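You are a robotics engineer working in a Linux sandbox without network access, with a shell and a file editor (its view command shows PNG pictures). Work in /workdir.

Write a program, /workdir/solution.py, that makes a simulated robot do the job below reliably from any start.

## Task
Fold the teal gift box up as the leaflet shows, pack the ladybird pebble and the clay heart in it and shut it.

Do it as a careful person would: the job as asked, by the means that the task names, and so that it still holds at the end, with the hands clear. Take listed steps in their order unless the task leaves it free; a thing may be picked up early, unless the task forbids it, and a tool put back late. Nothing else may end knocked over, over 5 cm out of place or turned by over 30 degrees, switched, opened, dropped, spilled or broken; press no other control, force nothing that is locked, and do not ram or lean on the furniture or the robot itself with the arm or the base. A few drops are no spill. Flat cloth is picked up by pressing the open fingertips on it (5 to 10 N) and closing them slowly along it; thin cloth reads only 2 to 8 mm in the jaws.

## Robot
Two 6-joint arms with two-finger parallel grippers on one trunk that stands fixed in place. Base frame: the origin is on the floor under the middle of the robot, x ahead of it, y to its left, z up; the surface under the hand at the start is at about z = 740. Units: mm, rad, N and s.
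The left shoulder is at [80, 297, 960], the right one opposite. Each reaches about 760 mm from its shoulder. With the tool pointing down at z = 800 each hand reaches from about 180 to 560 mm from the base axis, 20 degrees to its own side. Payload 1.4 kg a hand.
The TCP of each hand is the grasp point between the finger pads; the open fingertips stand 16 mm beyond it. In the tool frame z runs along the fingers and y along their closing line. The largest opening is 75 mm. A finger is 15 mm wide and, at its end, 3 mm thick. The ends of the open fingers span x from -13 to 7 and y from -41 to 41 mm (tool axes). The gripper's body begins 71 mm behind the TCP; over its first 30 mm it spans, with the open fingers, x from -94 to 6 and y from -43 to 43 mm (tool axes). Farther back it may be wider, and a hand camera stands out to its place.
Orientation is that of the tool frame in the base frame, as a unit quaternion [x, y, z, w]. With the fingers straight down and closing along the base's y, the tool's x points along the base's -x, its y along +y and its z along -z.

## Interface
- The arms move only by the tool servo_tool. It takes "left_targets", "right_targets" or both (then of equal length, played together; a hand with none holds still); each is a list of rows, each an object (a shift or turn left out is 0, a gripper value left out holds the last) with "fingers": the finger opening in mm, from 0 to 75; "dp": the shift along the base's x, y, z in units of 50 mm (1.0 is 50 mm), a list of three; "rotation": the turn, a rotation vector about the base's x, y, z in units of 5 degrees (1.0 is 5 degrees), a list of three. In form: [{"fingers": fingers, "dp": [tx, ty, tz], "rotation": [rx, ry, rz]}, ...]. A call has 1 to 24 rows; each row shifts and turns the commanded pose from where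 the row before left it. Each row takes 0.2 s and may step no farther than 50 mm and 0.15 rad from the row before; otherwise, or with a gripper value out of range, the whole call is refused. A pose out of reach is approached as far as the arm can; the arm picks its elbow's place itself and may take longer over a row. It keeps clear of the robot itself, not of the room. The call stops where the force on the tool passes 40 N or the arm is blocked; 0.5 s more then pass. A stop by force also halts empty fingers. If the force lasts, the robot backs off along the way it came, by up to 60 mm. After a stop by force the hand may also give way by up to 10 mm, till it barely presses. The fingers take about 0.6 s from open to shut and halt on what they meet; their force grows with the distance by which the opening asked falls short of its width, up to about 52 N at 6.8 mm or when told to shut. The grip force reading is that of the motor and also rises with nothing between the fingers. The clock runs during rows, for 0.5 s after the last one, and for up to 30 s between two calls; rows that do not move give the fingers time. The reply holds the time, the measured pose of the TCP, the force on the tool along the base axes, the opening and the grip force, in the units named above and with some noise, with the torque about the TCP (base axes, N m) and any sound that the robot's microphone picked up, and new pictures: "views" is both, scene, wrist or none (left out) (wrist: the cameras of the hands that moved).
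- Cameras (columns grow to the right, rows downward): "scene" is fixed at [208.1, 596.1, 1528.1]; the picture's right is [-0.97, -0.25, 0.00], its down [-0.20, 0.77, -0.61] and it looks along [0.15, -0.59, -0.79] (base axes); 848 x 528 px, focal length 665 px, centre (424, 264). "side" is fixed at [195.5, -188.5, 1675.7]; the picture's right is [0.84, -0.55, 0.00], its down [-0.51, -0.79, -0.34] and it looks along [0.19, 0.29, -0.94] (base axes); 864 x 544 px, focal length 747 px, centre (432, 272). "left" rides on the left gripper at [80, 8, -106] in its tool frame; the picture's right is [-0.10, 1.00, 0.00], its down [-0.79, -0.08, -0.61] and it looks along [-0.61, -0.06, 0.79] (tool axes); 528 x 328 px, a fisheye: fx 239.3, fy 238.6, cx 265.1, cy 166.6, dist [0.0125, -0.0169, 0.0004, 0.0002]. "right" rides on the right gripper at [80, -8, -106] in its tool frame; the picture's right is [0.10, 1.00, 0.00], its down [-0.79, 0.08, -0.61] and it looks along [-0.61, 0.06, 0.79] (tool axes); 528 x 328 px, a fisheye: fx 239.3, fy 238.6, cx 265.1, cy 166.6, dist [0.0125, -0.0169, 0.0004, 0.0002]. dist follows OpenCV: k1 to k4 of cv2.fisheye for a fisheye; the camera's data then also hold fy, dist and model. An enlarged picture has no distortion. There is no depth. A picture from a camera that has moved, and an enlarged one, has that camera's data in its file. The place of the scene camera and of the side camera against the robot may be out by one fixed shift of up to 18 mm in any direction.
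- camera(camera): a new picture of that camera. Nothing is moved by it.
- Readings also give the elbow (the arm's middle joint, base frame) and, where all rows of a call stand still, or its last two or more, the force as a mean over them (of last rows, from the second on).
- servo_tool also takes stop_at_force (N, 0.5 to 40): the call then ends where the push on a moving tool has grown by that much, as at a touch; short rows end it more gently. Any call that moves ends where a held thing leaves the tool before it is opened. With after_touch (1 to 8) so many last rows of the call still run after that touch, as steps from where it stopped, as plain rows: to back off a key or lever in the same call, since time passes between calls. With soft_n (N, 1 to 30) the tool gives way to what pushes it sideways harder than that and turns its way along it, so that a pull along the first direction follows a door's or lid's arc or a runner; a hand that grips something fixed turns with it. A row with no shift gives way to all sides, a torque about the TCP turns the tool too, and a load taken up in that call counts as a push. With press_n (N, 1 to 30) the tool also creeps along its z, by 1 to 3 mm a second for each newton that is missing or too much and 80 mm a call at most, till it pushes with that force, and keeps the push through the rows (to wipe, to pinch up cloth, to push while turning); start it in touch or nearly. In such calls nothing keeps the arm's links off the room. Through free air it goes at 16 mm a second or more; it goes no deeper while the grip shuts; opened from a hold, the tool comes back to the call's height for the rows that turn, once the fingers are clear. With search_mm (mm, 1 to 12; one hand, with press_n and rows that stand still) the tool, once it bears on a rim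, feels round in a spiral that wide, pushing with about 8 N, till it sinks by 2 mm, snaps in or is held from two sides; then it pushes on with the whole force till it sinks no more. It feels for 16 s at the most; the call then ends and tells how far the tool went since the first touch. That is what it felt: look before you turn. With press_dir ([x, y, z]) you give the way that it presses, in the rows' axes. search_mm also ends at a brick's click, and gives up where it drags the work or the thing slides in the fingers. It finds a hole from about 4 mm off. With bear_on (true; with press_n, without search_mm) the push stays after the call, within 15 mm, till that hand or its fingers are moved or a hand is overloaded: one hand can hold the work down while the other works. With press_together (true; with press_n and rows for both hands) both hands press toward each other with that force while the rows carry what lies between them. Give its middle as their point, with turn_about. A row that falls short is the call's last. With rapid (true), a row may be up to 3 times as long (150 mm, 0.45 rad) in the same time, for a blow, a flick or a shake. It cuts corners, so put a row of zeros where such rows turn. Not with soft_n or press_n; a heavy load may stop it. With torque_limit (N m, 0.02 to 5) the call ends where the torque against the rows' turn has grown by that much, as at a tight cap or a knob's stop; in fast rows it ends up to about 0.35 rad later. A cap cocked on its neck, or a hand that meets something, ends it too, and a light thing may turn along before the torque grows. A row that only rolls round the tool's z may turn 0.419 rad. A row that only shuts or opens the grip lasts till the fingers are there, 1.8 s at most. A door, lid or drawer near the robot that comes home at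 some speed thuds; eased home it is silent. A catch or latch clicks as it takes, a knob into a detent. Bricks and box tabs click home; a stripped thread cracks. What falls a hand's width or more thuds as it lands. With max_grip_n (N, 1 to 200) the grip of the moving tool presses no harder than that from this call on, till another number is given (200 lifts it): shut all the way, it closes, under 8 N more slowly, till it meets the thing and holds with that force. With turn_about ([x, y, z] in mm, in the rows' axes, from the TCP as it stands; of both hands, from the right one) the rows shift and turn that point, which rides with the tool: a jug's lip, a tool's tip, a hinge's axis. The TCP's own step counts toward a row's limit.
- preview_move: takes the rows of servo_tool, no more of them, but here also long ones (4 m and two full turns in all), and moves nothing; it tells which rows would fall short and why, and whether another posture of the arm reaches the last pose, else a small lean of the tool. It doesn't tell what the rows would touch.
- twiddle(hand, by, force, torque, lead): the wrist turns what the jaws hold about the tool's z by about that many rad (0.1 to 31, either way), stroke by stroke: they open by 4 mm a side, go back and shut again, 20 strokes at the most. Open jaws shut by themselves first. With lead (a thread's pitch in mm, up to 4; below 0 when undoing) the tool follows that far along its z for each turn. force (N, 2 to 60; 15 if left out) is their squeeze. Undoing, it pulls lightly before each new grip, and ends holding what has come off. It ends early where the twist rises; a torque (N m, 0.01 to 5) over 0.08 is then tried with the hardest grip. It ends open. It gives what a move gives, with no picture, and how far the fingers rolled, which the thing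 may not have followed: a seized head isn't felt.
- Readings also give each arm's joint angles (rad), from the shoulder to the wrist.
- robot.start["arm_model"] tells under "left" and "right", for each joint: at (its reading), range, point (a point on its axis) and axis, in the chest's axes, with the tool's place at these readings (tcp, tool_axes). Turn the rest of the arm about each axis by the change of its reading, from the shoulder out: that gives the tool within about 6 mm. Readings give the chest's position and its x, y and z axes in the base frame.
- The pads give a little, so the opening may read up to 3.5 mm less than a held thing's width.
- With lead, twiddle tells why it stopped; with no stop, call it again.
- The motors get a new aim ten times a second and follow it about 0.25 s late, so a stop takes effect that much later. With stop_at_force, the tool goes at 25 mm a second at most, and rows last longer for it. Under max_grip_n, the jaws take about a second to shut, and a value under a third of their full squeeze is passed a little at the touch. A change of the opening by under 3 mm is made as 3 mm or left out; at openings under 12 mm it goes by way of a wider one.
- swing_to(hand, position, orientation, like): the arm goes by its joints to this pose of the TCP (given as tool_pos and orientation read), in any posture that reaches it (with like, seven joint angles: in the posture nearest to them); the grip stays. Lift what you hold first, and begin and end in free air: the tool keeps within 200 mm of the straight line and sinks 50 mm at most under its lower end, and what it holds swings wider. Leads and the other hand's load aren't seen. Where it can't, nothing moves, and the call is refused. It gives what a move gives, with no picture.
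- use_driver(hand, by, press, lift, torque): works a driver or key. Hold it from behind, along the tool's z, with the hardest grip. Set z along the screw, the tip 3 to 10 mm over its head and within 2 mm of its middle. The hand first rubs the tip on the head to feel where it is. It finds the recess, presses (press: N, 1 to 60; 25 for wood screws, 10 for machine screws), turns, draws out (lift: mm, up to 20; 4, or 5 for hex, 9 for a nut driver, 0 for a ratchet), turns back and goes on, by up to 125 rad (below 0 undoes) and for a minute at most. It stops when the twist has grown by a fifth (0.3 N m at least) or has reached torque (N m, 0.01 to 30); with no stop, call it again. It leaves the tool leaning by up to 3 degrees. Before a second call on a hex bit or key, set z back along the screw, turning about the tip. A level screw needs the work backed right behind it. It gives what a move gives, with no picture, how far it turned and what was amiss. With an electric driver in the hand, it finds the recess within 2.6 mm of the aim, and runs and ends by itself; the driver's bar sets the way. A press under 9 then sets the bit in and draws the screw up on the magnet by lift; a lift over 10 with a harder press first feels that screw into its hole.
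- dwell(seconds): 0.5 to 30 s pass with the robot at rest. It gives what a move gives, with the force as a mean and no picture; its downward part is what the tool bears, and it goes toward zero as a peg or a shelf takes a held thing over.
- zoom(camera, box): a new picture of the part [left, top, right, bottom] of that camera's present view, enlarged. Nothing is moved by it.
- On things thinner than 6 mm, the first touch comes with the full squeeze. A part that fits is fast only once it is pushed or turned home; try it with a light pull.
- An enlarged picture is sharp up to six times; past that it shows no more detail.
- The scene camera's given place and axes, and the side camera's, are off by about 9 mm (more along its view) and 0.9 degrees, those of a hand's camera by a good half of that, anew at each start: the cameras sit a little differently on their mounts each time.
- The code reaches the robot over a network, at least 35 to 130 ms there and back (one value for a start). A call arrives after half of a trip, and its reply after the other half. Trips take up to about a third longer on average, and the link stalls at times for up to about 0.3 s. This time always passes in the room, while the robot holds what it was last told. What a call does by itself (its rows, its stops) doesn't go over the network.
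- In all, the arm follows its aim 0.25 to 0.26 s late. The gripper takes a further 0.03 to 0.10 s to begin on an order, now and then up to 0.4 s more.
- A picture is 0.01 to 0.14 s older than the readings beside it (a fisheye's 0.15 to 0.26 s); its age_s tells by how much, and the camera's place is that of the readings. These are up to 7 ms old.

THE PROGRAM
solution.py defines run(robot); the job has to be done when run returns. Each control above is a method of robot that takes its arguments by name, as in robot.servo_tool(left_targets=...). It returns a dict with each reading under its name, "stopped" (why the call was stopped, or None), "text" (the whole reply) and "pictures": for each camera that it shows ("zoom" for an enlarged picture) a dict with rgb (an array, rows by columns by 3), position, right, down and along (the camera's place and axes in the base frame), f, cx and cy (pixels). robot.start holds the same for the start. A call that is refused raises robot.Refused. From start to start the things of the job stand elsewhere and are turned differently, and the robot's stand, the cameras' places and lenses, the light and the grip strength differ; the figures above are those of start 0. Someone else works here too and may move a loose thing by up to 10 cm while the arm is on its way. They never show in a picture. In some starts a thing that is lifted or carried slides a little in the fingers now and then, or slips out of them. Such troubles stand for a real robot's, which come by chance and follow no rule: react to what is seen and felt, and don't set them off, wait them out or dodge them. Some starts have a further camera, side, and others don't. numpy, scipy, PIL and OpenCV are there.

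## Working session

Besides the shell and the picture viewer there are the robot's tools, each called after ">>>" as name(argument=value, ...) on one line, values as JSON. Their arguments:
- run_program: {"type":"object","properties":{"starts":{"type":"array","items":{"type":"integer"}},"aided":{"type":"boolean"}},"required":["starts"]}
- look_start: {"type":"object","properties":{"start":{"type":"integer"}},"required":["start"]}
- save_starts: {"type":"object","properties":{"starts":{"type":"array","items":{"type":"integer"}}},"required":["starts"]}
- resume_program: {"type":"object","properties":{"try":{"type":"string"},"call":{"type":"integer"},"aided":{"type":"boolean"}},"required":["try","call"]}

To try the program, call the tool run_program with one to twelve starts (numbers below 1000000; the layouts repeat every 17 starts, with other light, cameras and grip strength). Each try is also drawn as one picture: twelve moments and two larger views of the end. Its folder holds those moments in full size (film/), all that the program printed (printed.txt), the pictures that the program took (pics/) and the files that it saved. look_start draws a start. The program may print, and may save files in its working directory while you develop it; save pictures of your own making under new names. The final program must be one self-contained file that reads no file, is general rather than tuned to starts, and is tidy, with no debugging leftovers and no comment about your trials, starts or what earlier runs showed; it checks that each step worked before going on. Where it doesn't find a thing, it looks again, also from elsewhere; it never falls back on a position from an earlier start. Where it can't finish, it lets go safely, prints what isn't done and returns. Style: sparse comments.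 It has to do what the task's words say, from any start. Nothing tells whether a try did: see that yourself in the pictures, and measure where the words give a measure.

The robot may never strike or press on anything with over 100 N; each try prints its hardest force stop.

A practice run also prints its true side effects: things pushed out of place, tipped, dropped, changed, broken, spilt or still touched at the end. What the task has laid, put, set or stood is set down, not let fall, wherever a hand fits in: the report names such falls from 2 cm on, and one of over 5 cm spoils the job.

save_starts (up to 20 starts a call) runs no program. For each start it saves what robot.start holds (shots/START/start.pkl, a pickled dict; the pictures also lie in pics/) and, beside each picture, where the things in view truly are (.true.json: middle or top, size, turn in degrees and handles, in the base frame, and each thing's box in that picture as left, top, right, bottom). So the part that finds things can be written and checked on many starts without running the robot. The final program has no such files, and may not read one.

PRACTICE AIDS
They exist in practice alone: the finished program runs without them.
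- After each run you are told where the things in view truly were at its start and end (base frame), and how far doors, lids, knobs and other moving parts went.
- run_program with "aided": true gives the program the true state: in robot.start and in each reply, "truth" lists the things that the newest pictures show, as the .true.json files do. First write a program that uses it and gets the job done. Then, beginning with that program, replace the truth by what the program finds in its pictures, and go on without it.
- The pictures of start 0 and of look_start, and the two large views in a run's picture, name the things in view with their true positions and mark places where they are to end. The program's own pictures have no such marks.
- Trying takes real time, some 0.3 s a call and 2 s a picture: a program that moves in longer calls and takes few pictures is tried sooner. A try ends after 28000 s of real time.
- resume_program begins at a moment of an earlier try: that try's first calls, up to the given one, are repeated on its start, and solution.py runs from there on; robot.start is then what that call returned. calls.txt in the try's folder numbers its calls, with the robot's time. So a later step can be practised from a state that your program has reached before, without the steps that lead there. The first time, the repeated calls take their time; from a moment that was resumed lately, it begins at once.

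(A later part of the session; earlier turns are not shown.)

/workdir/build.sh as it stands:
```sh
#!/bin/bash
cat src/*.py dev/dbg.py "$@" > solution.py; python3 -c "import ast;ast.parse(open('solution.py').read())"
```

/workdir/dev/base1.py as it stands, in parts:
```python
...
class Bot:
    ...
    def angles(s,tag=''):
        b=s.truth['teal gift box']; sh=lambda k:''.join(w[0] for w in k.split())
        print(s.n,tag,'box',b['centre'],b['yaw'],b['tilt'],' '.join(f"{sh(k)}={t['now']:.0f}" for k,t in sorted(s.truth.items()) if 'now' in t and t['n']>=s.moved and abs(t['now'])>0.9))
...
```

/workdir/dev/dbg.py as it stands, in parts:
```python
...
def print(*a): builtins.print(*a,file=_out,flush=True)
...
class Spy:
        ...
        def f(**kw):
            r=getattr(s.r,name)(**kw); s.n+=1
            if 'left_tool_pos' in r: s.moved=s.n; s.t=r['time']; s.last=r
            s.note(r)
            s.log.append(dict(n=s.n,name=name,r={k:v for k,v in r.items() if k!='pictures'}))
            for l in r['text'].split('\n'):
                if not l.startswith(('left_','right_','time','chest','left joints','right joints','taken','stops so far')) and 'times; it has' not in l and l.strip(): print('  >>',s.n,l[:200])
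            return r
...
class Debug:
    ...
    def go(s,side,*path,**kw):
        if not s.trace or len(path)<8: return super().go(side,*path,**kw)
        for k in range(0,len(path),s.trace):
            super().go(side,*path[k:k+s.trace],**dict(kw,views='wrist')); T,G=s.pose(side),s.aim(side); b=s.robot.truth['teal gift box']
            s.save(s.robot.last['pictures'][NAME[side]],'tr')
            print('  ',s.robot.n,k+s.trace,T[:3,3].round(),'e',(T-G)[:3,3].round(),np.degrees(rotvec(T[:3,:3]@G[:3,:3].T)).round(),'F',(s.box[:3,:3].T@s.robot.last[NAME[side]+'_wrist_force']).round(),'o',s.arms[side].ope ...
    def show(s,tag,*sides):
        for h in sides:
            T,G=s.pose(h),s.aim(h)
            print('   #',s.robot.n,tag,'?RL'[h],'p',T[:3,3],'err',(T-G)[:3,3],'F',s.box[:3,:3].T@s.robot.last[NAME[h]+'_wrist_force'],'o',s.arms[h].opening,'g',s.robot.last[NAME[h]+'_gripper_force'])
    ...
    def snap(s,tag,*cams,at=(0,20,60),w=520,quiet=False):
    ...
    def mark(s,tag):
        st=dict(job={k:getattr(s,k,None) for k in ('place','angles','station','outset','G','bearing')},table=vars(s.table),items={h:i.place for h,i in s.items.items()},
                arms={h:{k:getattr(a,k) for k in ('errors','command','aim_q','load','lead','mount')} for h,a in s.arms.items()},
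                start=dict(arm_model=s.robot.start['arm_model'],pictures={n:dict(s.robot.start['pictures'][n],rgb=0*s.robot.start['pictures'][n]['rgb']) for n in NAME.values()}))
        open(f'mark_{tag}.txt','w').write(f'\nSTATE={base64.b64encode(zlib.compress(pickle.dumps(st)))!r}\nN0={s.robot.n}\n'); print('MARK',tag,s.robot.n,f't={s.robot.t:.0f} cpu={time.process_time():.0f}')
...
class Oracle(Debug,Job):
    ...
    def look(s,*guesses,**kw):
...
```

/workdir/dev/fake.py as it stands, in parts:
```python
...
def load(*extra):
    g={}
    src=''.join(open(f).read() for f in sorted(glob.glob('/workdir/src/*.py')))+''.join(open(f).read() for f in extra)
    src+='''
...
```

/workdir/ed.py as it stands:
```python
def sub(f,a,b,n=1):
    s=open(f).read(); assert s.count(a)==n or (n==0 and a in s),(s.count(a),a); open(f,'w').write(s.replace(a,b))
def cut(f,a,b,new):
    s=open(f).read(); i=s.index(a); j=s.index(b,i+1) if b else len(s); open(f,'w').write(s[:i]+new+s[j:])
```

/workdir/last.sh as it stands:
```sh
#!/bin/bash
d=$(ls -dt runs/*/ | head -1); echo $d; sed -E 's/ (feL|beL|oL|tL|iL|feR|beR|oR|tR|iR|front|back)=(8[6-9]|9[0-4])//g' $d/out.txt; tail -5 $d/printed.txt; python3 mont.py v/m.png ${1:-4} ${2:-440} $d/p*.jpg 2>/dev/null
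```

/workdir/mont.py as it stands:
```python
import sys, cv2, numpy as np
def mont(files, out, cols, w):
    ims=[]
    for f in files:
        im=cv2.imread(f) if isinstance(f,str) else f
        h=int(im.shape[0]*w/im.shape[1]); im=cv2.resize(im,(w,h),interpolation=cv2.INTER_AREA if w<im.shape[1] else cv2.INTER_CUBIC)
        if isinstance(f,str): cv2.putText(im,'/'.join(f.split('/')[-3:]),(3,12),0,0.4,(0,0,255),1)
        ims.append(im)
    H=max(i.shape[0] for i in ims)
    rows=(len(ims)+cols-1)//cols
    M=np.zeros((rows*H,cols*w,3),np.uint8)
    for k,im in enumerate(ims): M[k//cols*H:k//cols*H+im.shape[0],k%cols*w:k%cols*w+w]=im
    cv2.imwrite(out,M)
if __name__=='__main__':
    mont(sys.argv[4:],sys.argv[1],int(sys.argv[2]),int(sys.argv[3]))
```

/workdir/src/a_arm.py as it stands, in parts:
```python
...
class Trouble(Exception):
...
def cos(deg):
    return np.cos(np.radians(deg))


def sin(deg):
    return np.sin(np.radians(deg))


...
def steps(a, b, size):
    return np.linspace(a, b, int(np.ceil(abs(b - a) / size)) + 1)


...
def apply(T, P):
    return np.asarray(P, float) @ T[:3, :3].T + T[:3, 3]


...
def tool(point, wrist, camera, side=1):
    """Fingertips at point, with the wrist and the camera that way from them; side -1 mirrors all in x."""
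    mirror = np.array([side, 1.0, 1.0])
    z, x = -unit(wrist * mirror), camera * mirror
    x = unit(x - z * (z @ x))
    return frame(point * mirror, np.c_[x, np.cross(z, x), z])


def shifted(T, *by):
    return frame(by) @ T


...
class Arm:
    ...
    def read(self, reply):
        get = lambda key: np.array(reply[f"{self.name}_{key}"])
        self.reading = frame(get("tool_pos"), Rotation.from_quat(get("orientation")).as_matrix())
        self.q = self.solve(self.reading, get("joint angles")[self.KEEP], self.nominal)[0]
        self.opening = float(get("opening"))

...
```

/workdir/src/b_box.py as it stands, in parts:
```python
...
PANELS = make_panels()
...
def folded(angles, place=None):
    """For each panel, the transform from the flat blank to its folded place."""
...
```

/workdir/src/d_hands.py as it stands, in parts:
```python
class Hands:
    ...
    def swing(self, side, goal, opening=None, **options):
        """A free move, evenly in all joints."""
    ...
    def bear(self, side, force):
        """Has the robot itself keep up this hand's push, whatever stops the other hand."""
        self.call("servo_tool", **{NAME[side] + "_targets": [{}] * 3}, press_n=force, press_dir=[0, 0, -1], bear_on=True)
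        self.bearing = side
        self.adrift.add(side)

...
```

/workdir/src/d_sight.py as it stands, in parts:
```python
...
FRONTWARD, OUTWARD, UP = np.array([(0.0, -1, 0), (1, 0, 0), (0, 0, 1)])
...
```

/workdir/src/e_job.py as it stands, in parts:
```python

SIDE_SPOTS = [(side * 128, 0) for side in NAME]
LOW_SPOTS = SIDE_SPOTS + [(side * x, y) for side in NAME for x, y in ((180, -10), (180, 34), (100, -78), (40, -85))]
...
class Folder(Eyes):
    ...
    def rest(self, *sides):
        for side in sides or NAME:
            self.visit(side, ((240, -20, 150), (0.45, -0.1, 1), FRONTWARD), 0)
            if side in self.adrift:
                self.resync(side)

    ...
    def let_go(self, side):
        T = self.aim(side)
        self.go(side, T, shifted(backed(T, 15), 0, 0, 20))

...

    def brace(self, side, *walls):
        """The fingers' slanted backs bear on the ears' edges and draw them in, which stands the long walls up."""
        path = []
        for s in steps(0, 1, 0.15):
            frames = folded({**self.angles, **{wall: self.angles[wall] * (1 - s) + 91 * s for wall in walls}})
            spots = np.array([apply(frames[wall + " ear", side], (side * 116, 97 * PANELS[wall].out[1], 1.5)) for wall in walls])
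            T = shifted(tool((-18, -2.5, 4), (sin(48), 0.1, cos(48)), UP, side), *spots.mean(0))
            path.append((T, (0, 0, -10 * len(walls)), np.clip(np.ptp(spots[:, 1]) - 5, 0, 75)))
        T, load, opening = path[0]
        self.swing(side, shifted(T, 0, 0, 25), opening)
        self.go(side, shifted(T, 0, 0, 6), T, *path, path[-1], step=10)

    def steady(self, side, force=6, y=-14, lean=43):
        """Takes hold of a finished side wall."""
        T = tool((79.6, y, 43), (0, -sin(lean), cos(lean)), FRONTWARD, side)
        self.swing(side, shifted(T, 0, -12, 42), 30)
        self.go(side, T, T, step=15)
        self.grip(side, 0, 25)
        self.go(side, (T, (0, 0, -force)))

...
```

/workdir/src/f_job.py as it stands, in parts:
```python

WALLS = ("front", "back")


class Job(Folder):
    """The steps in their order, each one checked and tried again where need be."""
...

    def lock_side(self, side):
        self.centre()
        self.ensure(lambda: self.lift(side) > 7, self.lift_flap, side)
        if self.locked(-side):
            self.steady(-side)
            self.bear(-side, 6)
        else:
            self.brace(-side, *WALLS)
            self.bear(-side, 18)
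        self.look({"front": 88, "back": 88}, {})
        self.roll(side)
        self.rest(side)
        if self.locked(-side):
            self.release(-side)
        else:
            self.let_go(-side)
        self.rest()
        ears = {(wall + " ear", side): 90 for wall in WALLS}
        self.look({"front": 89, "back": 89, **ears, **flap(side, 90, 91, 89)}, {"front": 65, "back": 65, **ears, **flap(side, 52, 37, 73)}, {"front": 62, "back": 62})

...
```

>>> resume_program(try="099_start1", call=286, aided=true)

```text
start 1: the program ran to its end; ended at 532 s after 14 calls; force stops 0; side effects: gift box back is still touched; gift box left back ear is still touched; picture: runs/100_start1/film.png
truly, at the start (base frame, mm): teal gift box middle [481.0, 57.0, 741.0], turned -110.0 degrees; ladybird pebble middle [652.0, 219.0, 751.0], turned -163.0 degrees; teal gift box inside top [485.0, 56.0, 743.0], turned -110.0 degrees; clay heart middle [507.0, -321.0, 748.0], turned -128.0 degrees; teal gift box left front ear middle [442.0, 179.0, 741.0], turned to -0.0 degrees (shut 90.0, open 0.0); teal gift box right inner wall middle [419.0, -113.0, 741.0], turned to -0.0 degrees (shut 90.0, open 0.0); teal gift box front wall middle [406.0, 84.0, 741.0], turned to 0.0 degrees (shut 90.0, open 0.0); teal gift box right wall top middle [430.0, -82.0, 741.0], turned to -0.0 degrees (shut 90.0, open 0.0); teal gift box right front ear middle [373.0, -12.0, 741.0], turned to -0.0 degrees (shut 90.0, open 0.0); teal gift box right outer wall middle [442.0, -50.0, 741.0], turned to -0.0 degrees (shut 90.0, open 0.0); teal gift box left outer wall middle [520.0, 164.0, 741.0], turned to -0.0 degrees (shut 90.0, open 0.0); teal gift box left wall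 top middle [531.0, 196.0, 741.0], turned to -0.0 degrees (shut 90.0, open 0.0); teal gift box left inner wall middle [542.0, 227.0, 741.0], turned to -0.0 degrees (shut 90.0, open 0.0); teal gift box right back ear middle [520.0, -65.0, 741.0], turned to 0.0 degrees (shut 90.0, open 0.0); teal gift box left back ear middle [589.0, 126.0, 741.0], turned to 0.0 degrees (shut 90.0, open 0.0); teal gift box back wall middle [556.0, 30.0, 741.0], turned to -0.0 degrees (shut 90.0, open 0.0)
truly, at the end (base frame, mm): teal gift box middle [358.0, -1.0, 755.0], turned -76.0 degrees; ladybird pebble middle [652.0, 219.0, 751.0], turned -163.0 degrees; teal gift box inside top [362.0, 0.0, 755.0], turned -76.0 degrees; clay heart middle [507.0, -321.0, 748.0], turned -128.0 degrees; teal gift box left back ear middle [413.0, 94.0, 763.0], turned to 93.8 degrees (shut 90.0, open 0.0); teal gift box back wall middle [434.0, 19.0, 742.0], turned to 15.2 degrees (shut 90.0, open 0.0); teal gift box left lid wing middle [485.0, 129.0, 742.0], turned to 1.1 degrees (shut 90.0, open 0.0); teal gift box left outer wall middle [330.0, 110.0, 755.0], turned to 0.9 degrees (shut 90.0, open 0.0); teal gift box left wall top middle [322.0, 143.0, 756.0], turned to -1.1 degrees (shut 90.0, open 0.0); teal gift box left front ear middle [313.0, 68.0, 797.0], turned to 94.9 degrees (shut 90.0, open 0.0); teal gift box lid middle [509.0, 38.0, 742.0], turned to 0.4 degrees (shut 90.0, open 0.0); teal gift box left inner wall middle [316.0, 174.0, 763.0], turned to 15.5 degrees (shut 90.0, open 0.0); teal gift box front wall middle [311.0, -13.0, 798.0], turned to 72.6 degrees (shut 90.0, open 0.0); teal gift box right back ear middle [452.0, -59.0, 763.0], turned to 90.6 degrees (shut 90.0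, open 0.0); teal gift box right inner wall middle [405.0, -173.0, 765.0], turned to 19.7 degrees (shut 90.0, open 0.0); teal gift box tuck flap middle [581.0, 56.0, 742.0], turned to -0.2 degrees (shut 90.0, open 0.0)
truly, parts that move: teal gift box left front ear turns from 90 (shut) to 0 (open) degrees: -0 at the start, -0 to 171.9 on the way, 94.9 at the end; teal gift box right inner wall turns from 90 (shut) to 0 (open) degrees: -0 at the start, -0 to 44.3 on the way, 19.7 at the end; teal gift box front wall turns from 90 (shut) to 0 (open) degrees: 0 at the start, 0 to 123.7 on the way, 72.6 at the end; teal gift box right wall top turns from 90 (shut) to 0 (open) degrees: -0 at the start, -0 to 11.7 on the way, 0.6 at the end; teal gift box right front ear turns from 90 (shut) to 0 (open) degrees: -0 at the start, -0 to 171.8 on the way, 92.1 at the end; teal gift box right outer wall turns from 90 (shut) to 0 (open) degrees: -0 at the start, -0.2 to 0.4 on the way, 0 at the end; teal gift box left outer wall turns from 90 (shut) to 0 (open) degrees: -0 at the start, -1.4 to 0.9 on the way, 0.9 at the end; teal gift box left wall top turns from 90 (shut) to 0 (open) degrees: -0 at the start, -1.1 to 11.3 on the way, -1.1 at the end
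```

```bash
cd /workdir && rm -f v/m.png; ./last.sh 4 400 | sed -E 's/ (iL|iR|beR|feR)=[0-9]+//g'
```

```text
runs/100_start1/
   288 1 [-56.  -1.  73.] e [ 0. -0.  2.] [ 0.  0. -0.] F [-1.  0.  2.] o 74.8 g 0.1 [408.0, 3.0, 741.0] -90.0 front=63 back=59 feL=100 beL=98
   289 2 [-56.  -0.  67.] e [1. 0. 2.] [ 0. -0. -0.] F [-0.  1.  3.] o 74.8 g 0.0 [408.0, 3.0, 741.0] -90.0 front=63 back=59 feL=100 beL=98
   290 3 [-59.  14.  56.] e [-2. 14. -9.] [4. 2. 0.] F [ 2.  1. 18.] o 74.5 g 0.1 [408.0, 3.0, 741.0] -90.0 front=83 back=41 feL=101 beL=98
   291 4 [-79.  -1.   5.] e [-23.  -0. -59.] [ 1. 12.  1.] F [1. 3. 9.] o 68.3 g 1.6 [361.0, 0.0, 742.0] -77.0 front=73 feL=95 beL=95
   292 5 [-79.  -1.   6.] e [-23.   0. -57.] [ 1. 12.  1.] F [1. 5. 9.] o 60.8 g 2.8 [359.0, -1.0, 743.0] -76.0 front=73 back=2 feL=95 beL=95
   293 6 [-80.  -0.   5.] e [-23.   1. -57.] [ 1. 12.  1.] F [1. 2. 9.] o 52.1 g 1.4 [358.0, -1.0, 753.0] -76.0 front=73 back=13 feL=95
   294 7 [-80.   0.   5.] e [-23.   2. -55.] [ 2. 12.  1.] F [ 1.  0. 11.] o 51.0 g 45.9 [358.0, -1.0, 754.0] -76.0 front=73 back=14 feL=95
   295 8 [-80.   0.   5.] e [-23.   2. -53.] [ 2. 12.  1.] F [-0.  2. 11.] o 51.0 g 46.2 [358.0, -1.0, 754.0] -76.0 front=73 back=14 feL=95
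   296 9 [-80.   0.   5.] e [-23.   2. -51.] [ 2. 12.  1.] F [-0.  0. 13.] o 51.0 g 46.1 [358.0, -1.0, 754.0] -76.0 front=73 back=14 feL=95
   297 10 [-80.   0.   5.] e [-23.   3. -48.] [ 2. 12.  1.] F [-1.  0. 15.] o 51.0 g 46.2 [358.0, -1.0, 754.0] -76.0 front=73 back=14 feL=95
   298 11 [-80.   0.   5.] e [-23.   3. -48.] [ 2. 12.  1.] F [ 0.  1. 14.] o 51.0 g 45.8 [358.0, -1.0, 754.0] -76.0 front=73 back=14 feL=95
   # 299 b L p [-80.    0.    4.5] err [-23.5   2.7 -48.4] F [-2.  -3.1 17.6] o 51.0 g 45.3
300   b [358.0, -1.0, 755.0] -76.0 15 front=73 back=15 feL=95
```

View /workdir/v/m.png

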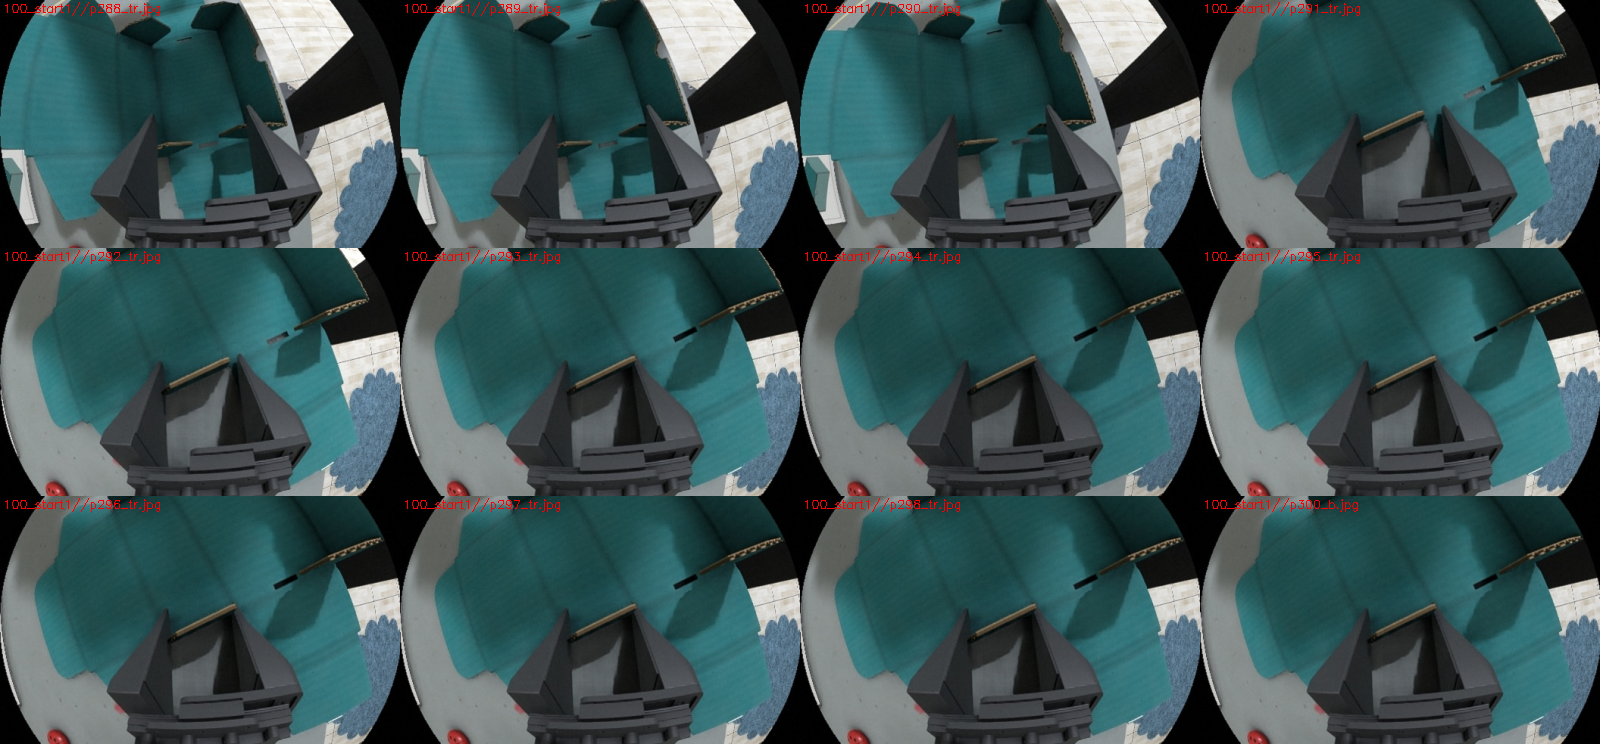

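```bash
cd /workdir && grep -h "# .* \(latch\|roll\)" runs/099_start8/out.txt | head -4;  grep -h "latch\|roll\|click" runs/093_start7/out.txt | cut -c1-140; cat > /tmp/e.py <<'EOF'
from ed import *
cut('src/e_job.py','    def brace(','    def steady','''    def brace(self, side):
        """The fingers' slanted backs bear on the ears' edges and draw them in, which stands the long walls up."""
        def spots(s, x):
            frames = folded({**self.angles, **{wall: self.angles[wall] * (1 - s) + 91 * s for wall in WALLS}})
            return np.array([apply(frames[wall + " ear", side], (side * x, (166.5 - 0.6 * x) * PANELS[wall].out[1], 1.5)) for wall in WALLS])

        x, path = min(range(106, 122), key=lambda x: abs(np.ptp(spots(0, x)[:, 1]) - 80)), []
        for s in steps(0, 1, 0.15):
            T = shifted(tool((-18, -2.5, 4), (sin(48), 0.1, cos(48)), UP, side), *spots(s, x).mean(0))
            path.append((T, -(7 + 8 * s) * UP, min(np.ptp(spots(s, x)[:, 1]) - 5, 75)))
        self.swing(side, shifted(path[0][0], 0, 0, 25), path[0][2])
        self.go(side, shifted(path[0][0], 0, 0, 6), path[0][0], *path, (T, -19 * UP), (T, -19 * UP), step=10)
        self.bear(side, 18)

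''')
sub('src/e_job.py','SIDE_SPOTS = [','WALLS = ("front", "back")\nSIDE_SPOTS = [')
sub('src/f_job.py','WALLS = ("front", "back")\n\n\n','')
sub('src/f_job.py','''            self.brace(-side, *WALLS)
            self.bear(-side, 18)
        self.look({"front": 88, "back": 88}, {})
''','''            self.brace(-side)
        self.look({"front": 88, "back": 88}, {})
        if min(self.angles[wall] for wall in WALLS) < 83:
            raise Trouble("the long walls don't stand")
''')
EOF
python3 -c "exec(open('/tmp/e.py').read())"; cat > dev/x2.py <<'EOF'
def main(j):
    j.cheat=True; j.patience=0; j.trace=2; j.brace(-1); j.trace=0; j.show('b',-1); j.snap('b',-1); j.brace=lambda s:0; j.lock_side(1); j.mark('r'); j.lock_side(-1)
EOF
./build.sh runs/099_start1/mark_turn_ears.txt dev/x2.py
```

```text
   # 330 roll R p [70.6 32.  23.6] err [-3.4 -0.   5.6] F [ 4.2 -6.   4.3] o 28.0 g 2.9
   # 336 latch R p [80.2 28.4  3.2] err [ 1.1 -3.6 -9.8] F [-2.2  2.  23.4] o 11.5 g 0.0
   # 362 roll L p [-70.5  32.8  24.9] err [3.5 0.8 6.9] F [-3.4 -4.2  3.9] o 27.6 g 1.5
   # 368 latch L p [-80.6  31.3   9.6] err [-3.3 -0.7 -3.4] F [ 5.3  1.2 21.4] o 12.2 g 0.0
   # 282 roll R p [70.7 34.3 24.1] err [-3.3  2.3  6.1] F [ 5.1 -5.7  6.6] o 28.2 g 2.2
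284   roll [408.0, -1.0, 741.0] -88.0 0 feR=90 beR=90 oR=90 tR=16 iR=138
  >> 289 heard: click
   # 289 latch R p [80.4 31.7  5.4] err [ 2.2 -0.3 -7.6] F [-2.3  0.3 24.8] o 11.8 g 0.0
290   latch [410.0, -1.0, 741.0] -88.0 0 feL=113 beL=100 feR=90 beR=90 oR=90 tR=93 iR=88
292   latch [410.0, -1.0, 741.0] -88.0 0 feL=113 beL=100 feR=89 beR=89 oR=90 tR=92 iR=87
   # 314 roll L p [-71.5  33.7  24.5] err [2.5 1.7 6.5] F [-3.8 -4.   1.5] o 26.2 g 3.1
316   roll [405.0, 0.0, 742.0] -86.0 0 feL=90 beL=90 oL=90 tL=19 iL=137
  >> 322 heard: click
   # 322 latch L p [-82.   33.9   7.3] err [-3.9  1.9 -5.7] F [ 3.7  2.5 24.4] o 11.5 g 0.1
323   latch [407.0, -1.0, 741.0] -87.0 0 feL=89 beL=89 oL=90 tL=93 iL=86
325   latch [407.0, -1.0, 741.0] -87.0 0 feL=89 beL=89 oL=90 tL=93 iL=86
```

>>> resume_program(try="099_start1", call=286, aided=true)

```text
start 1: the program ran to its end; ended at 529 s after 14 calls; force stops 0; side effects: gift box left back ear is still touched; picture: runs/101_start1/film.png
truly, at the start (base frame, mm): teal gift box middle [481.0, 57.0, 741.0], turned -110.0 degrees; ladybird pebble middle [652.0, 219.0, 751.0], turned -163.0 degrees; teal gift box inside top [485.0, 56.0, 743.0], turned -110.0 degrees; clay heart middle [507.0, -321.0, 748.0], turned -128.0 degrees; teal gift box left front ear middle [442.0, 179.0, 741.0], turned to -0.0 degrees (shut 90.0, open 0.0); teal gift box right inner wall middle [419.0, -113.0, 741.0], turned to -0.0 degrees (shut 90.0, open 0.0); teal gift box front wall middle [406.0, 84.0, 741.0], turned to 0.0 degrees (shut 90.0, open 0.0); teal gift box right wall top middle [430.0, -82.0, 741.0], turned to -0.0 degrees (shut 90.0, open 0.0); teal gift box right front ear middle [373.0, -12.0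, 741.0], turned to -0.0 degrees (shut 90.0, open 0.0); teal gift box right outer wall middle [442.0, -50.0, 741.0], turned to -0.0 degrees (shut 90.0, open 0.0); teal gift box left outer wall middle [520.0, 164.0, 741.0], turned to -0.0 degrees (shut 90.0, open 0.0); teal gift box left wall top middle [531.0, 196.0, 741.0], turned to -0.0 degrees (shut 90.0, open 0.0); teal gift box left inner wall middle [542.0, 227.0, 741.0], turned to -0.0 degrees (shut 90.0, open 0.0); teal gift box right back ear middle [520.0, -65.0, 741.0], turned to 0.0 degrees (shut 90.0, open 0.0); teal gift box left back ear middle [589.0, 126.0, 741.0], turned to 0.0 degrees (shut 90.0, open 0.0); teal gift box back wall middle [556.0, 30.0, 741.0], turned to -0.0 degrees (shut 90.0, open 0.0)
truly, at the end (base frame, mm): teal gift box middle [411.0, 4.0, 741.0], turned -90.0 degrees; ladybird pebble middle [652.0, 219.0, 751.0], turned -163.0 degrees; teal gift box inside top [415.0, 4.0, 743.0], turned -90.0 degrees; clay heart middle [507.0, -321.0, 748.0], turned -128.0 degrees; teal gift box left front ear middle [372.0, 80.0, 776.0], turned to 100.0 degrees (shut 90.0, open 0.0); teal gift box left back ear middle [437.0, 81.0, 769.0], turned to 97.0 degrees (shut 90.0, open 0.0); teal gift box left lid wing middle [454.0, 98.0, 849.0], turned to -0.5 degrees (shut 90.0, open 0.0); teal gift box left outer wall middle [411.0, 118.0, 742.0], turned to 1.3 degrees (shut 90.0, open 0.0); teal gift box back wall middle [459.0, 4.0, 772.0], turned to 93.0 degrees (shut 90.0, open 0.0); teal gift box front wall middle [352.0, 4.0, 770.0], turned to 70.3 degrees (shut 90.0, open 0.0); teal gift box lid middle [455.0, 4.0, 850.0], turned to 0.0 degrees (shut 90.0, open 0.0); teal gift box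 left wall top middle [410.0, 152.0, 743.0], turned to 0.8 degrees (shut 90.0, open 0.0); teal gift box left inner wall middle [410.0, 183.0, 754.0], turned to 19.5 degrees (shut 90.0, open 0.0); teal gift box tuck flap middle [451.0, 4.0, 924.0], turned to 0.0 degrees (shut 90.0, open 0.0); teal gift box right front ear middle [373.0, -75.0, 776.0], turned to 92.1 degrees (shut 90.0, open 0.0); teal gift box right back ear middle [438.0, -76.0, 769.0], turned to 90.6 degrees (shut 90.0, open 0.0)
truly, parts that move: teal gift box left front ear turns from 90 (shut) to 0 (open) degrees: -0 at the start, -0 to 103.2 on the way, 100 at the end; teal gift box right inner wall turns from 90 (shut) to 0 (open) degrees: -0 at the start, -0 to 19.8 on the way, 19.8 at the end; teal gift box front wall turns from 90 (shut) to 0 (open) degrees: 0 at the start, 0 to 70.3 on the way, 70.3 at the end; teal gift box right wall top turns from 90 (shut) to 0 (open) degrees: -0 at the start, -0 to 0.6 on the way, 0.6 at the end; teal gift box right front ear turns from 90 (shut) to 0 (open) degrees: -0 at the start, -0 to 92.1 on the way, 92.1 at the end; teal gift box right outer wall turns from 90 (shut) to 0 (open) degrees: -0 at the start, -0 to -0 on the way, 0 at the end; teal gift box left outer wall turns from 90 (shut) to 0 (open) degrees: -0 at the start, -0 to 1.3 on the way, 1.3 at the end; teal gift box left wall top turns from 90 (shut) to 0 (open) degrees: -0 at the start, -0 to 0.8 on the way, 0.8 at the end
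```

```bash
cd /workdir && rm -f v/m.png; ./last.sh 4 400 | sed -E 's/ (iL|iR)=20//g' | cut -c1-170 | head -40
```

```text
runs/101_start1/
   288 2 [-57.  -1.  66.] e [-1. -1.  1.] [ 0.  0. -0.] F [-0. -3.  3.] o 74.8 g 0.1 [408.0, 3.0, 742.0] -90.0 front=63 back=59 feL=100 beL=98
   289 4 [-57.  -0.  63.] e [-1.  0. -1.] [ 1.  1. -0.] F [ 0. -1. 12.] o 65.5 g 0.0 [409.0, 3.0, 742.0] -90.0 front=65 back=62 feL=101 beL=98
   290 6 [-57.  -1.  60.] e [-0.  0. -1.] [ 1.  1. -0.] F [ 0. -2. 14.] o 49.0 g 0.1 [409.0, 3.0, 741.0] -90.0 front=68 back=70 feL=102 beL=97
   291 8 [-57.  -4.  55.] e [-0. -2. -2.] [-0.  1. -0.] F [ 0.  1. 16.] o 32.5 g 0.1 [410.0, 3.0, 741.0] -90.0 front=68 back=84 feL=103 beL=98
   292 10 [-57.  -5.  49.] e [-1. -2. -3.] [ 0.  1. -1.] F [ 0. -2. 19.] o 18.2 g 0.1 [411.0, 4.0, 741.0] -90.0 front=70 feL=100 beL=97
   293 12 [-58.  -6.  48.] e [-1. -3. -4.] [ 1.  2. -1.] F [-1. -1. 24.] o 18.2 g 0.1 [411.0, 4.0, 741.0] -90.0 front=70 feL=100 beL=97
   # 294 b L p [-57.6  -6.5  48. ] err [-1.3 -3.8 -4.1] F [-0.7 -0.  21. ] o 18.5 g 0.1
295   b [411.0, 4.0, 741.0] -90.0 0 front=70
300 lock_side [422.5   1.6 -90.2] front=70 | err [1.  1.3 0.2] iL=2 sh 0.83 
TROUBLE the long walls don't stand
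```

View /workdir/v/m.png

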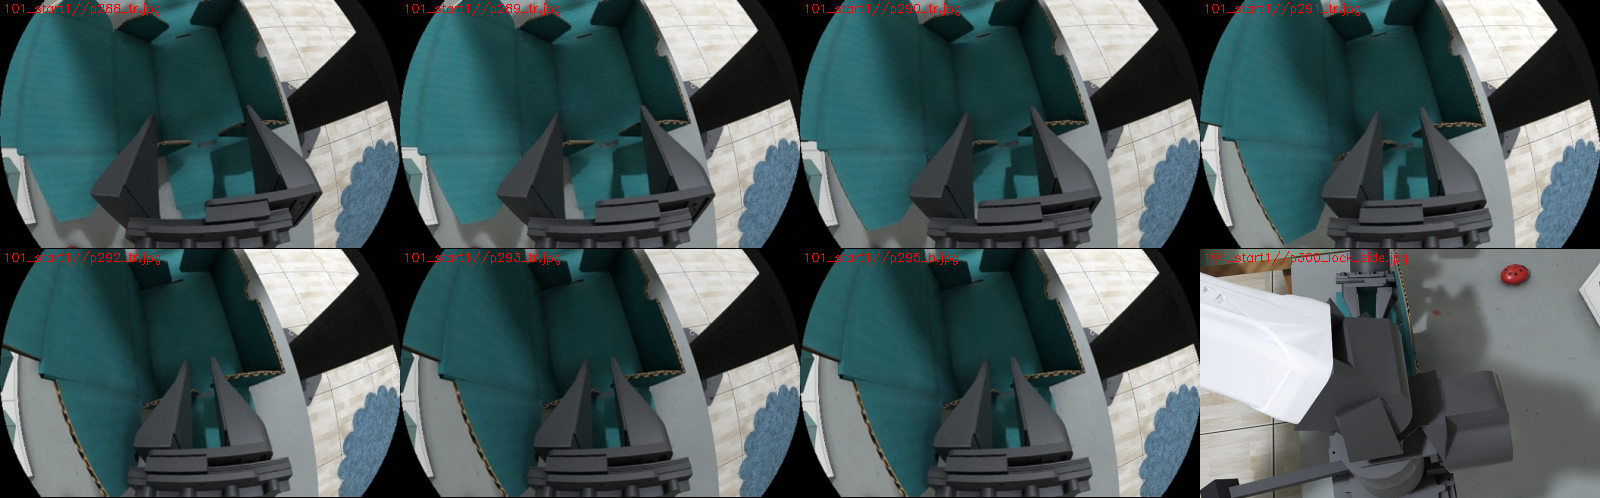

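```bash
cd /workdir && cat > /tmp/e.py <<'EOF'
from ed import *
cut('src/e_job.py','    def brace(','    def steady','''    def brace(self, side, *walls):
        """The fingers' slanted backs bear on the ears' edges and draw them in, which stands the long walls up."""
        def spots(s, x):
            frames = folded({**self.angles, **{wall: self.angles[wall] * (1 - s) + 91 * s for wall in walls}})
            return np.array([apply(frames[wall + " ear", side], (side * x, (166.5 - 0.6 * x) * PANELS[wall].out[1], 1.5)) for wall in walls])

        x, path = min(range(109, 120), key=lambda x: abs(np.ptp(spots(0, x)[:, 1]) - 78)), []
        for s in [*steps(0, 1, 0.15), 1, 1]:
            T = shifted(tool((-20, -2.5, 3), (sin(48), 0.1, cos(48)), UP, side), *spots(s, x).mean(0))
            path.append((T, -(5 + 4 * s) * len(walls) * UP, np.clip(np.ptp(spots(s, x)[:, 1]) - 3, 0, 75)))
        self.swing(side, shifted(path[0][0], 0, 0, 25), path[0][2])
        self.go(side, shifted(path[0][0], 0, 0, 6), path[0][0], *path, step=10)

''')
sub('src/f_job.py','''            self.brace(-side)
''','''            self.stand_walls(-side)
''')
sub('src/f_job.py','''    def lock_side(self, side):
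''','''    def stand_walls(self, side):
        for wall in WALLS:
            if self.angles[wall] < 69:
                self.brace(side, wall)
                self.snap("prime", side)
                self.let_go(side)
        self.rest(side)
        self.look(dict.fromkeys(WALLS, 72))
        self.brace(side, *WALLS)
        self.bear(side, 18)

    def lock_side(self, side):
''')
EOF
python3 -c "exec(open('/tmp/e.py').read())"; cat > dev/x2.py <<'EOF'
def main(j):
    j.cheat=True; j.patience=0; j.lock_side(1); j.mark('r'); j.lock_side(-1)
EOF
./build.sh runs/099_start1/mark_turn_ears.txt dev/x2.py
```

```text
(no output)
```

>>> resume_program(try="099_start1", call=286, aided=true)

```text
start 1: the program ran to its end; ended at 656 s after 81 calls; force stops 0; side effects: none; picture: runs/102_start1/film.png
truly, at the start (base frame, mm): teal gift box middle [481.0, 57.0, 741.0], turned -110.0 degrees; ladybird pebble middle [652.0, 219.0, 751.0], turned -163.0 degrees; teal gift box inside top [485.0, 56.0, 743.0], turned -110.0 degrees; clay heart middle [507.0, -321.0, 748.0], turned -128.0 degrees; teal gift box left front ear middle [442.0, 179.0, 741.0], turned to -0.0 degrees (shut 90.0, open 0.0); teal gift box right inner wall middle [419.0, -113.0, 741.0], turned to -0.0 degrees (shut 90.0, open 0.0); teal gift box front wall middle [406.0, 84.0, 741.0], turned to 0.0 degrees (shut 90.0, open 0.0); teal gift box right wall top middle [430.0, -82.0, 741.0], turned to -0.0 degrees (shut 90.0, open 0.0); teal gift box right front ear middle [373.0, -12.0, 741.0], turned to -0.0 degrees (shut 90.0, open 0.0); teal gift box right outer wall middle [442.0, -50.0, 741.0], turned to -0.0 degrees (shut 90.0, open 0.0); teal gift box left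 outer wall middle [520.0, 164.0, 741.0], turned to -0.0 degrees (shut 90.0, open 0.0); teal gift box left wall top middle [531.0, 196.0, 741.0], turned to -0.0 degrees (shut 90.0, open 0.0); teal gift box left inner wall middle [542.0, 227.0, 741.0], turned to -0.0 degrees (shut 90.0, open 0.0); teal gift box right back ear middle [520.0, -65.0, 741.0], turned to 0.0 degrees (shut 90.0, open 0.0); teal gift box left back ear middle [589.0, 126.0, 741.0], turned to 0.0 degrees (shut 90.0, open 0.0); teal gift box back wall middle [556.0, 30.0, 741.0], turned to -0.0 degrees (shut 90.0, open 0.0)
truly, at the end (base frame, mm): teal gift box middle [416.0, 5.0, 741.0], turned -93.0 degrees; ladybird pebble middle [652.0, 219.0, 751.0], turned -163.0 degrees; teal gift box inside top [420.0, 5.0, 743.0], turned -93.0 degrees; clay heart middle [507.0, -321.0, 748.0], turned -128.0 degrees; teal gift box right lid wing middle [462.0, -91.0, 850.0], turned to 1.3 degrees (shut 90.0, open 0.0); teal gift box left lid wing middle [471.0, 97.0, 850.0], turned to 0.1 degrees (shut 90.0, open 0.0); teal gift box left wall top middle [419.0, 85.0, 802.0], turned to 92.6 degrees (shut 90.0, open 0.0); teal gift box right wall top middle [412.0, -75.0, 802.0], turned to 91.1 degrees (shut 90.0, open 0.0); teal gift box left front ear middle [391.0, 87.0, 771.0], turned to 89.4 degrees (shut 90.0, open 0.0); teal gift box left outer wall middle [419.0, 89.0, 772.0], turned to 89.5 degrees (shut 90.0, open 0.0); teal gift box right outer wall middle [412.0, -78.0, 772.0], turned to 89.5 degrees (shut 90.0, open 0.0); teal gift box right front ear middle [384.0, -74.0, 771.0], turned to 89.4 degrees (shut 90.0, open 0.0); teal gift box left inner wall middle [419.0, 82.0, 773.0], turned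 to 86.8 degrees (shut 90.0, open 0.0); teal gift box right inner wall middle [412.0, -71.0, 773.0], turned to 88.2 degrees (shut 90.0, open 0.0); teal gift box right back ear middle [440.0, -76.0, 771.0], turned to 89.4 degrees (shut 90.0, open 0.0); teal gift box left back ear middle [447.0, 84.0, 771.0], turned to 89.4 degrees (shut 90.0, open 0.0)
truly, parts that move: teal gift box left front ear turns from 90 (shut) to 0 (open) degrees: -0 at the start, -0 to 105.5 on the way, 89.4 at the end; teal gift box right inner wall turns from 90 (shut) to 0 (open) degrees: -0 at the start, -0 to 137.9 on the way, 88.2 at the end; teal gift box front wall turns from 90 (shut) to 0 (open) degrees: 0 at the start, 0 to 93 on the way, 89.4 at the end; teal gift box right wall top turns from 90 (shut) to 0 (open) degrees: -0 at the start, -0 to 93 on the way, 91.1 at the end; teal gift box right front ear turns from 90 (shut) to 0 (open) degrees: -0 at the start, -0 to 92.1 on the way, 89.4 at the end; teal gift box right outer wall turns from 90 (shut) to 0 (open) degrees: -0 at the start, -0 to 90.5 on the way, 89.5 at the end; teal gift box left outer wall turns from 90 (shut) to 0 (open) degrees: -0 at the start, -0 to 90.5 on the way, 89.5 at the end; teal gift box left wall top turns from 90 (shut) to 0 (open) degrees: -0 at the start, -0 to 93 on the way, 92.6 at the end
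```

```bash
cd /workdir && rm -f v/m.png; ./last.sh 4 400 | sed -E 's/ (iL|iR)=20//g' | cut -c1-170 | head -40
```

```text
runs/102_start1/
289   prime [408.0, 3.0, 741.0] -90.0 0 feL=106
293   prime [408.0, 3.0, 742.0] -90.0 0 front=73 lid=-8 beL=100 wL=-15
300 stand_walls [422.6   1.6 -93.4] | err [0.3 0.5 0.1] iL=3 sh 0.94 
307 lock_side [422.6   1.9 -93.4] feL=103 | err [ 1.2  1.  -0.1] feL=-3 beL=4 iL=3 sh 0.84 
   CHEAT
   # 310 roll R p [70.1 33.3 24.4] err [-3.9  1.3  6.5] F [ 0.7 -1.3  2.3] o 28.3 g 0.4
312   roll [411.0, 4.0, 741.0] -93.0 0 tR=16 iR=138
  >> 313 stopped in row 7 (right hand): the held thing left the tool; the commanded pose is now the measured one
  >> 316 stopped in row 15 (right hand): the held thing left the tool; the commanded pose is now the measured one
  >> 317 stopped in row 3 (right hand): the held thing left the tool; the commanded pose is now the measured one
  >> 318 heard: click
   # 318 latch R p [83.6 33.3  7.3] err [ 5.3  1.3 -5.7] F [-2.9  2.  24.2] o 11.8 g 0.1
319   latch [413.0, 4.0, 741.0] -92.0 0 beL=96
321   latch [413.0, 4.0, 741.0] -92.0 0 beL=96
332 lock_side [424.6   1.5 -92.5] feL=100 beL=97 | err [1.2 1.4 0.1] feL=3 beL=-2 tR=-2 iR=2 sh 0.92 
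MARK r 332 t=595 cpu=4
341 lock_side [424.5   3.6 -92.5] feL=100 beL=97 | err [ 2.3 -0.1  0.3] feL=2 tR=-2 sh 0.93 
   # 344 roll L p [-70.6  33.4  24.4] err [3.4 1.4 6.4] F [-1.9 -2.9  3.1] o 27.7 g 1.5
346   roll [413.0, 6.0, 741.0] -92.0 0 tL=17 iL=138
  >> 347 stopped in row 7 (left hand): the held thing left the tool; the commanded pose is now the measured one
  >> 350 stopped in row 15 (left hand): the held thing left the tool; the commanded pose is now the measured one
  >> 351 heard: click
   # 351 latch L p [-84.9  31.7   7.6] err [-7.1 -0.3 -5.4] F [ 1.2  2.4 24.3] o 11.5 g 0.5
352   latch [416.0, 5.0, 741.0] -93.0 0
354   latch [416.0, 5.0, 741.0] -93.0 0
367 lock_side [427.    2.8 -92.8] | err [ 1.5  0.5 -0. ] tL=-2 iL=2 sh 0.92 
```

```bash
cd /workdir && sed -n '/^350 lock_side/,/^383/p' runs/099_start8/out.txt | grep -v "so far" | cut -c1-130; grep "left the tool" runs/093_start7/out.txt | cut -c1-50 | tr '\n' ' '; python3 - <<'EOF'
import pickle
for run,a,b in(('099_start8',361,371),):
  L=pickle.load(open(f'/workdir/runs/{run}/log.pkl','rb'))
  for l in L[a:b]:
    r=l['r']
    if 'left_tool_pos' in r: print(l['n'],r['time'],r['left_tool_pos'],r['left_opening'],r['left_gripper_force'],r['left_wrist_force'],r['left_moment'],r['right_tool_pos'],r['right_wrist_force'])
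EOF
rm -f v/m.png; python3 mont.py v/m.png 3 540 runs/099_start8/p36[349]* runs/102_start1/p34[56]* runs/102_start1/p352*
```

```text
350 lock_side [419.9 -19.4 -86.3] feL=100 beL=93 feR=89 beR=89 oR=90 tR=93 iR=87 | err [1.8 1.  0. ] feL=6 beL=-2 tR=-2 iR=2 sh 0.
   CHEAT
MARK lockright 350 t=608 cpu=34
359 lock_side [419.7 -17.6 -86.1]  | err [1.3 0.6 0.2]  sh 0.95 
   # 362 roll L p [-70.5  32.8  24.9] err [3.5 0.8 6.9] F [-3.4 -4.2  3.9] o 27.6 g 1.5
364   roll [433.0, -16.0, 741.0] -86.0 0 feL=90 beL=90 oL=90 tL=17 iL=138
  >> 365 stopped in row 6 (left hand): the held thing left the tool; the commanded pose is now the measured one
   # 368 latch L p [-80.6  31.3   9.6] err [-3.3 -0.7 -3.4] F [ 5.3  1.2 21.4] o 12.2 g 0.0
369   latch [434.0, -17.0, 741.0] -86.0 0 feL=89 beL=89 oL=90 tL=70 iL=107
  >> 370 stopped in row 2 (left hand): the force on the tool passed its limit at 40 N (the readings are from after the stop); the 
trouble: a move was cut short (stopped in row 2 (left hand): the force on the tool passed its limit at 40 N (the readings are from
  >> 373 stopped in row 12 (left hand): the held thing left the tool; the commanded pose is now the measured one
383 recover [424.  -12.7 -86.4] feL=87 beL=87 oL=51 tL=-4 iL=78 tR=90 iR=89 | err [ 0.9  0.5 -0.1] beL=-2 oL=-51 tL=4 iL=-24 tR=2 
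  >> 285 stopped in row 7 (right hand): the held t   >> 288 stopped in row 17 (right hand): the held    >> 317 stopped in row 2 (left hand): the held th   >> 318 stopped in row 8 (left hand): the held th   >> 321 stopped in row 14 (left hand): the held t   >> 529 stopped in row 18 (left hand): the held t 362 633.9 [447.6, 52.7, 779.2] 27.6 1.5 [-4.4, 3.1, 3.9] [0.01, 0.07, -0.01] [407.8, -84.9, 807.8] [-1.3, 0.6, 9.8]
365 636.0 [449.2, 58.3, 779.9] 10.1 13.3 [-0.1, -0.8, 1.2] [-0.39, 0.01, -0.07] [408.2, -85.5, 807.8] [-0.5, 1.0, 9.0]
366 637.3 [448.8, 58.8, 778.5] 11.9 7.8 [-1.6, 1.0, 3.3] [-0.36, -0.03, 0.0] [408.3, -85.5, 807.8] [-0.1, -0.2, 9.2]
367 638.3 [448.7, 59.8, 775.8] 11.9 8.1 [-4.8, 3.2, 11.3] [-0.31, 0.05, -0.05] [408.4, -85.5, 807.8] [-1.0, 1.3, 9.0]
368 643.7 [445.3, 61.8, 763.5] 12.2 0.0 [1.6, -5.2, 21.4] [0.44, 0.91, 0.62] [408.4, -85.2, 807.7] [-1.4, 0.5, 9.4]
370 644.7 [453.7, 58.5, 772.8] 12.2 0.9 [-0.4, -0.2, 2.3] [-0.06, 0.1, 0.0] [411.8, -85.5, 811.2] [0.3, -0.6, 0.7]
371 646.2 [454.0, 56.8, 773.3] 24.5 0.1 [-0.1, 0.1, 1.6] [-0.01, 0.05, 0.0] [411.5, -85.1, 811.0] [-0.5, 0.4, -0.1]
```

View /workdir/v/m.png

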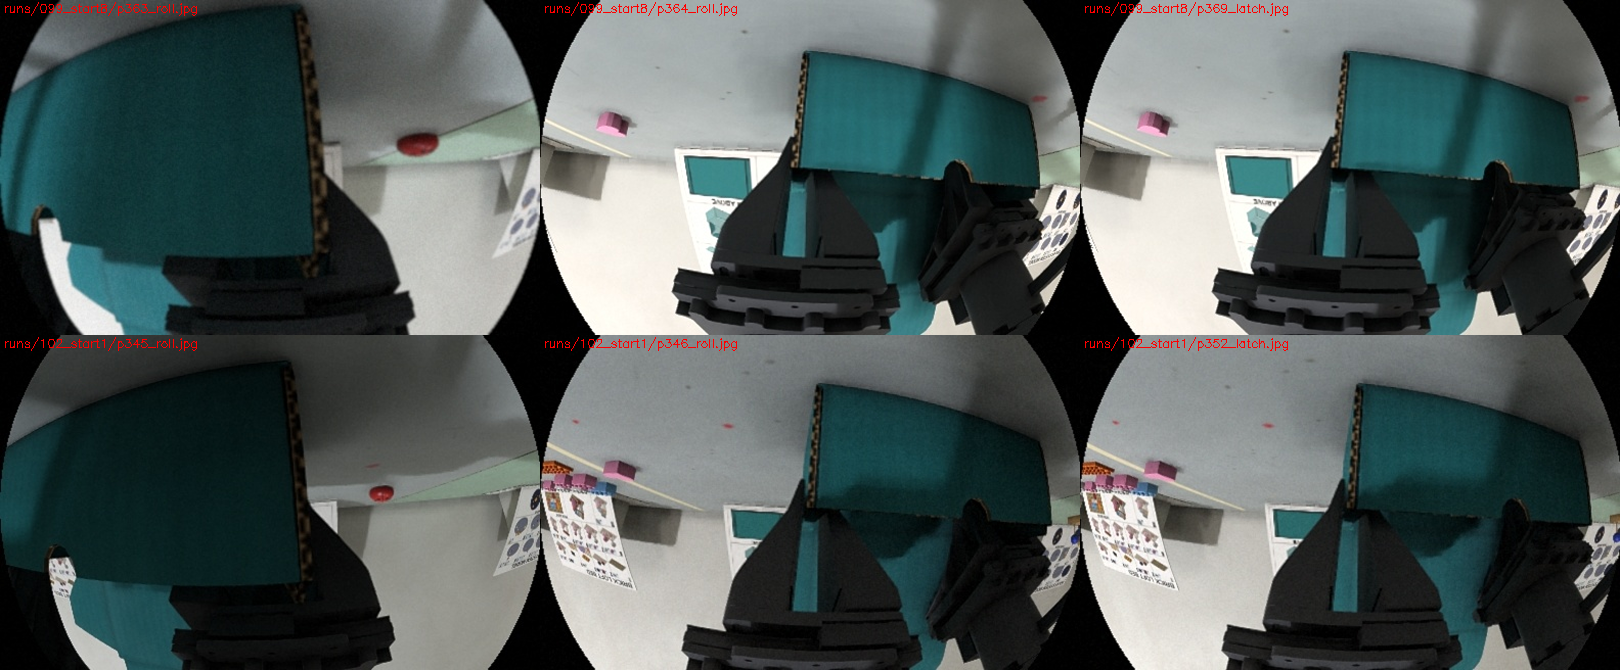

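```bash
cd /workdir && grep -E "^ *37[01]\b" runs/099_start8/calls.txt | cut -c1-400; cat > dev/x2.py <<'EOF'
def main(j):
    j.cheat=True; j.patience=0; f=j.latch
    def latch(s): j.trace=3; f(s); j.trace=0
    j.latch=latch; j.lock_side(-1)
EOF
./build.sh runs/099_start8/mark_lockright.txt dev/x2.py
```

```text
370 644.7 s servo_tool
371 646.2 s servo_tool
```

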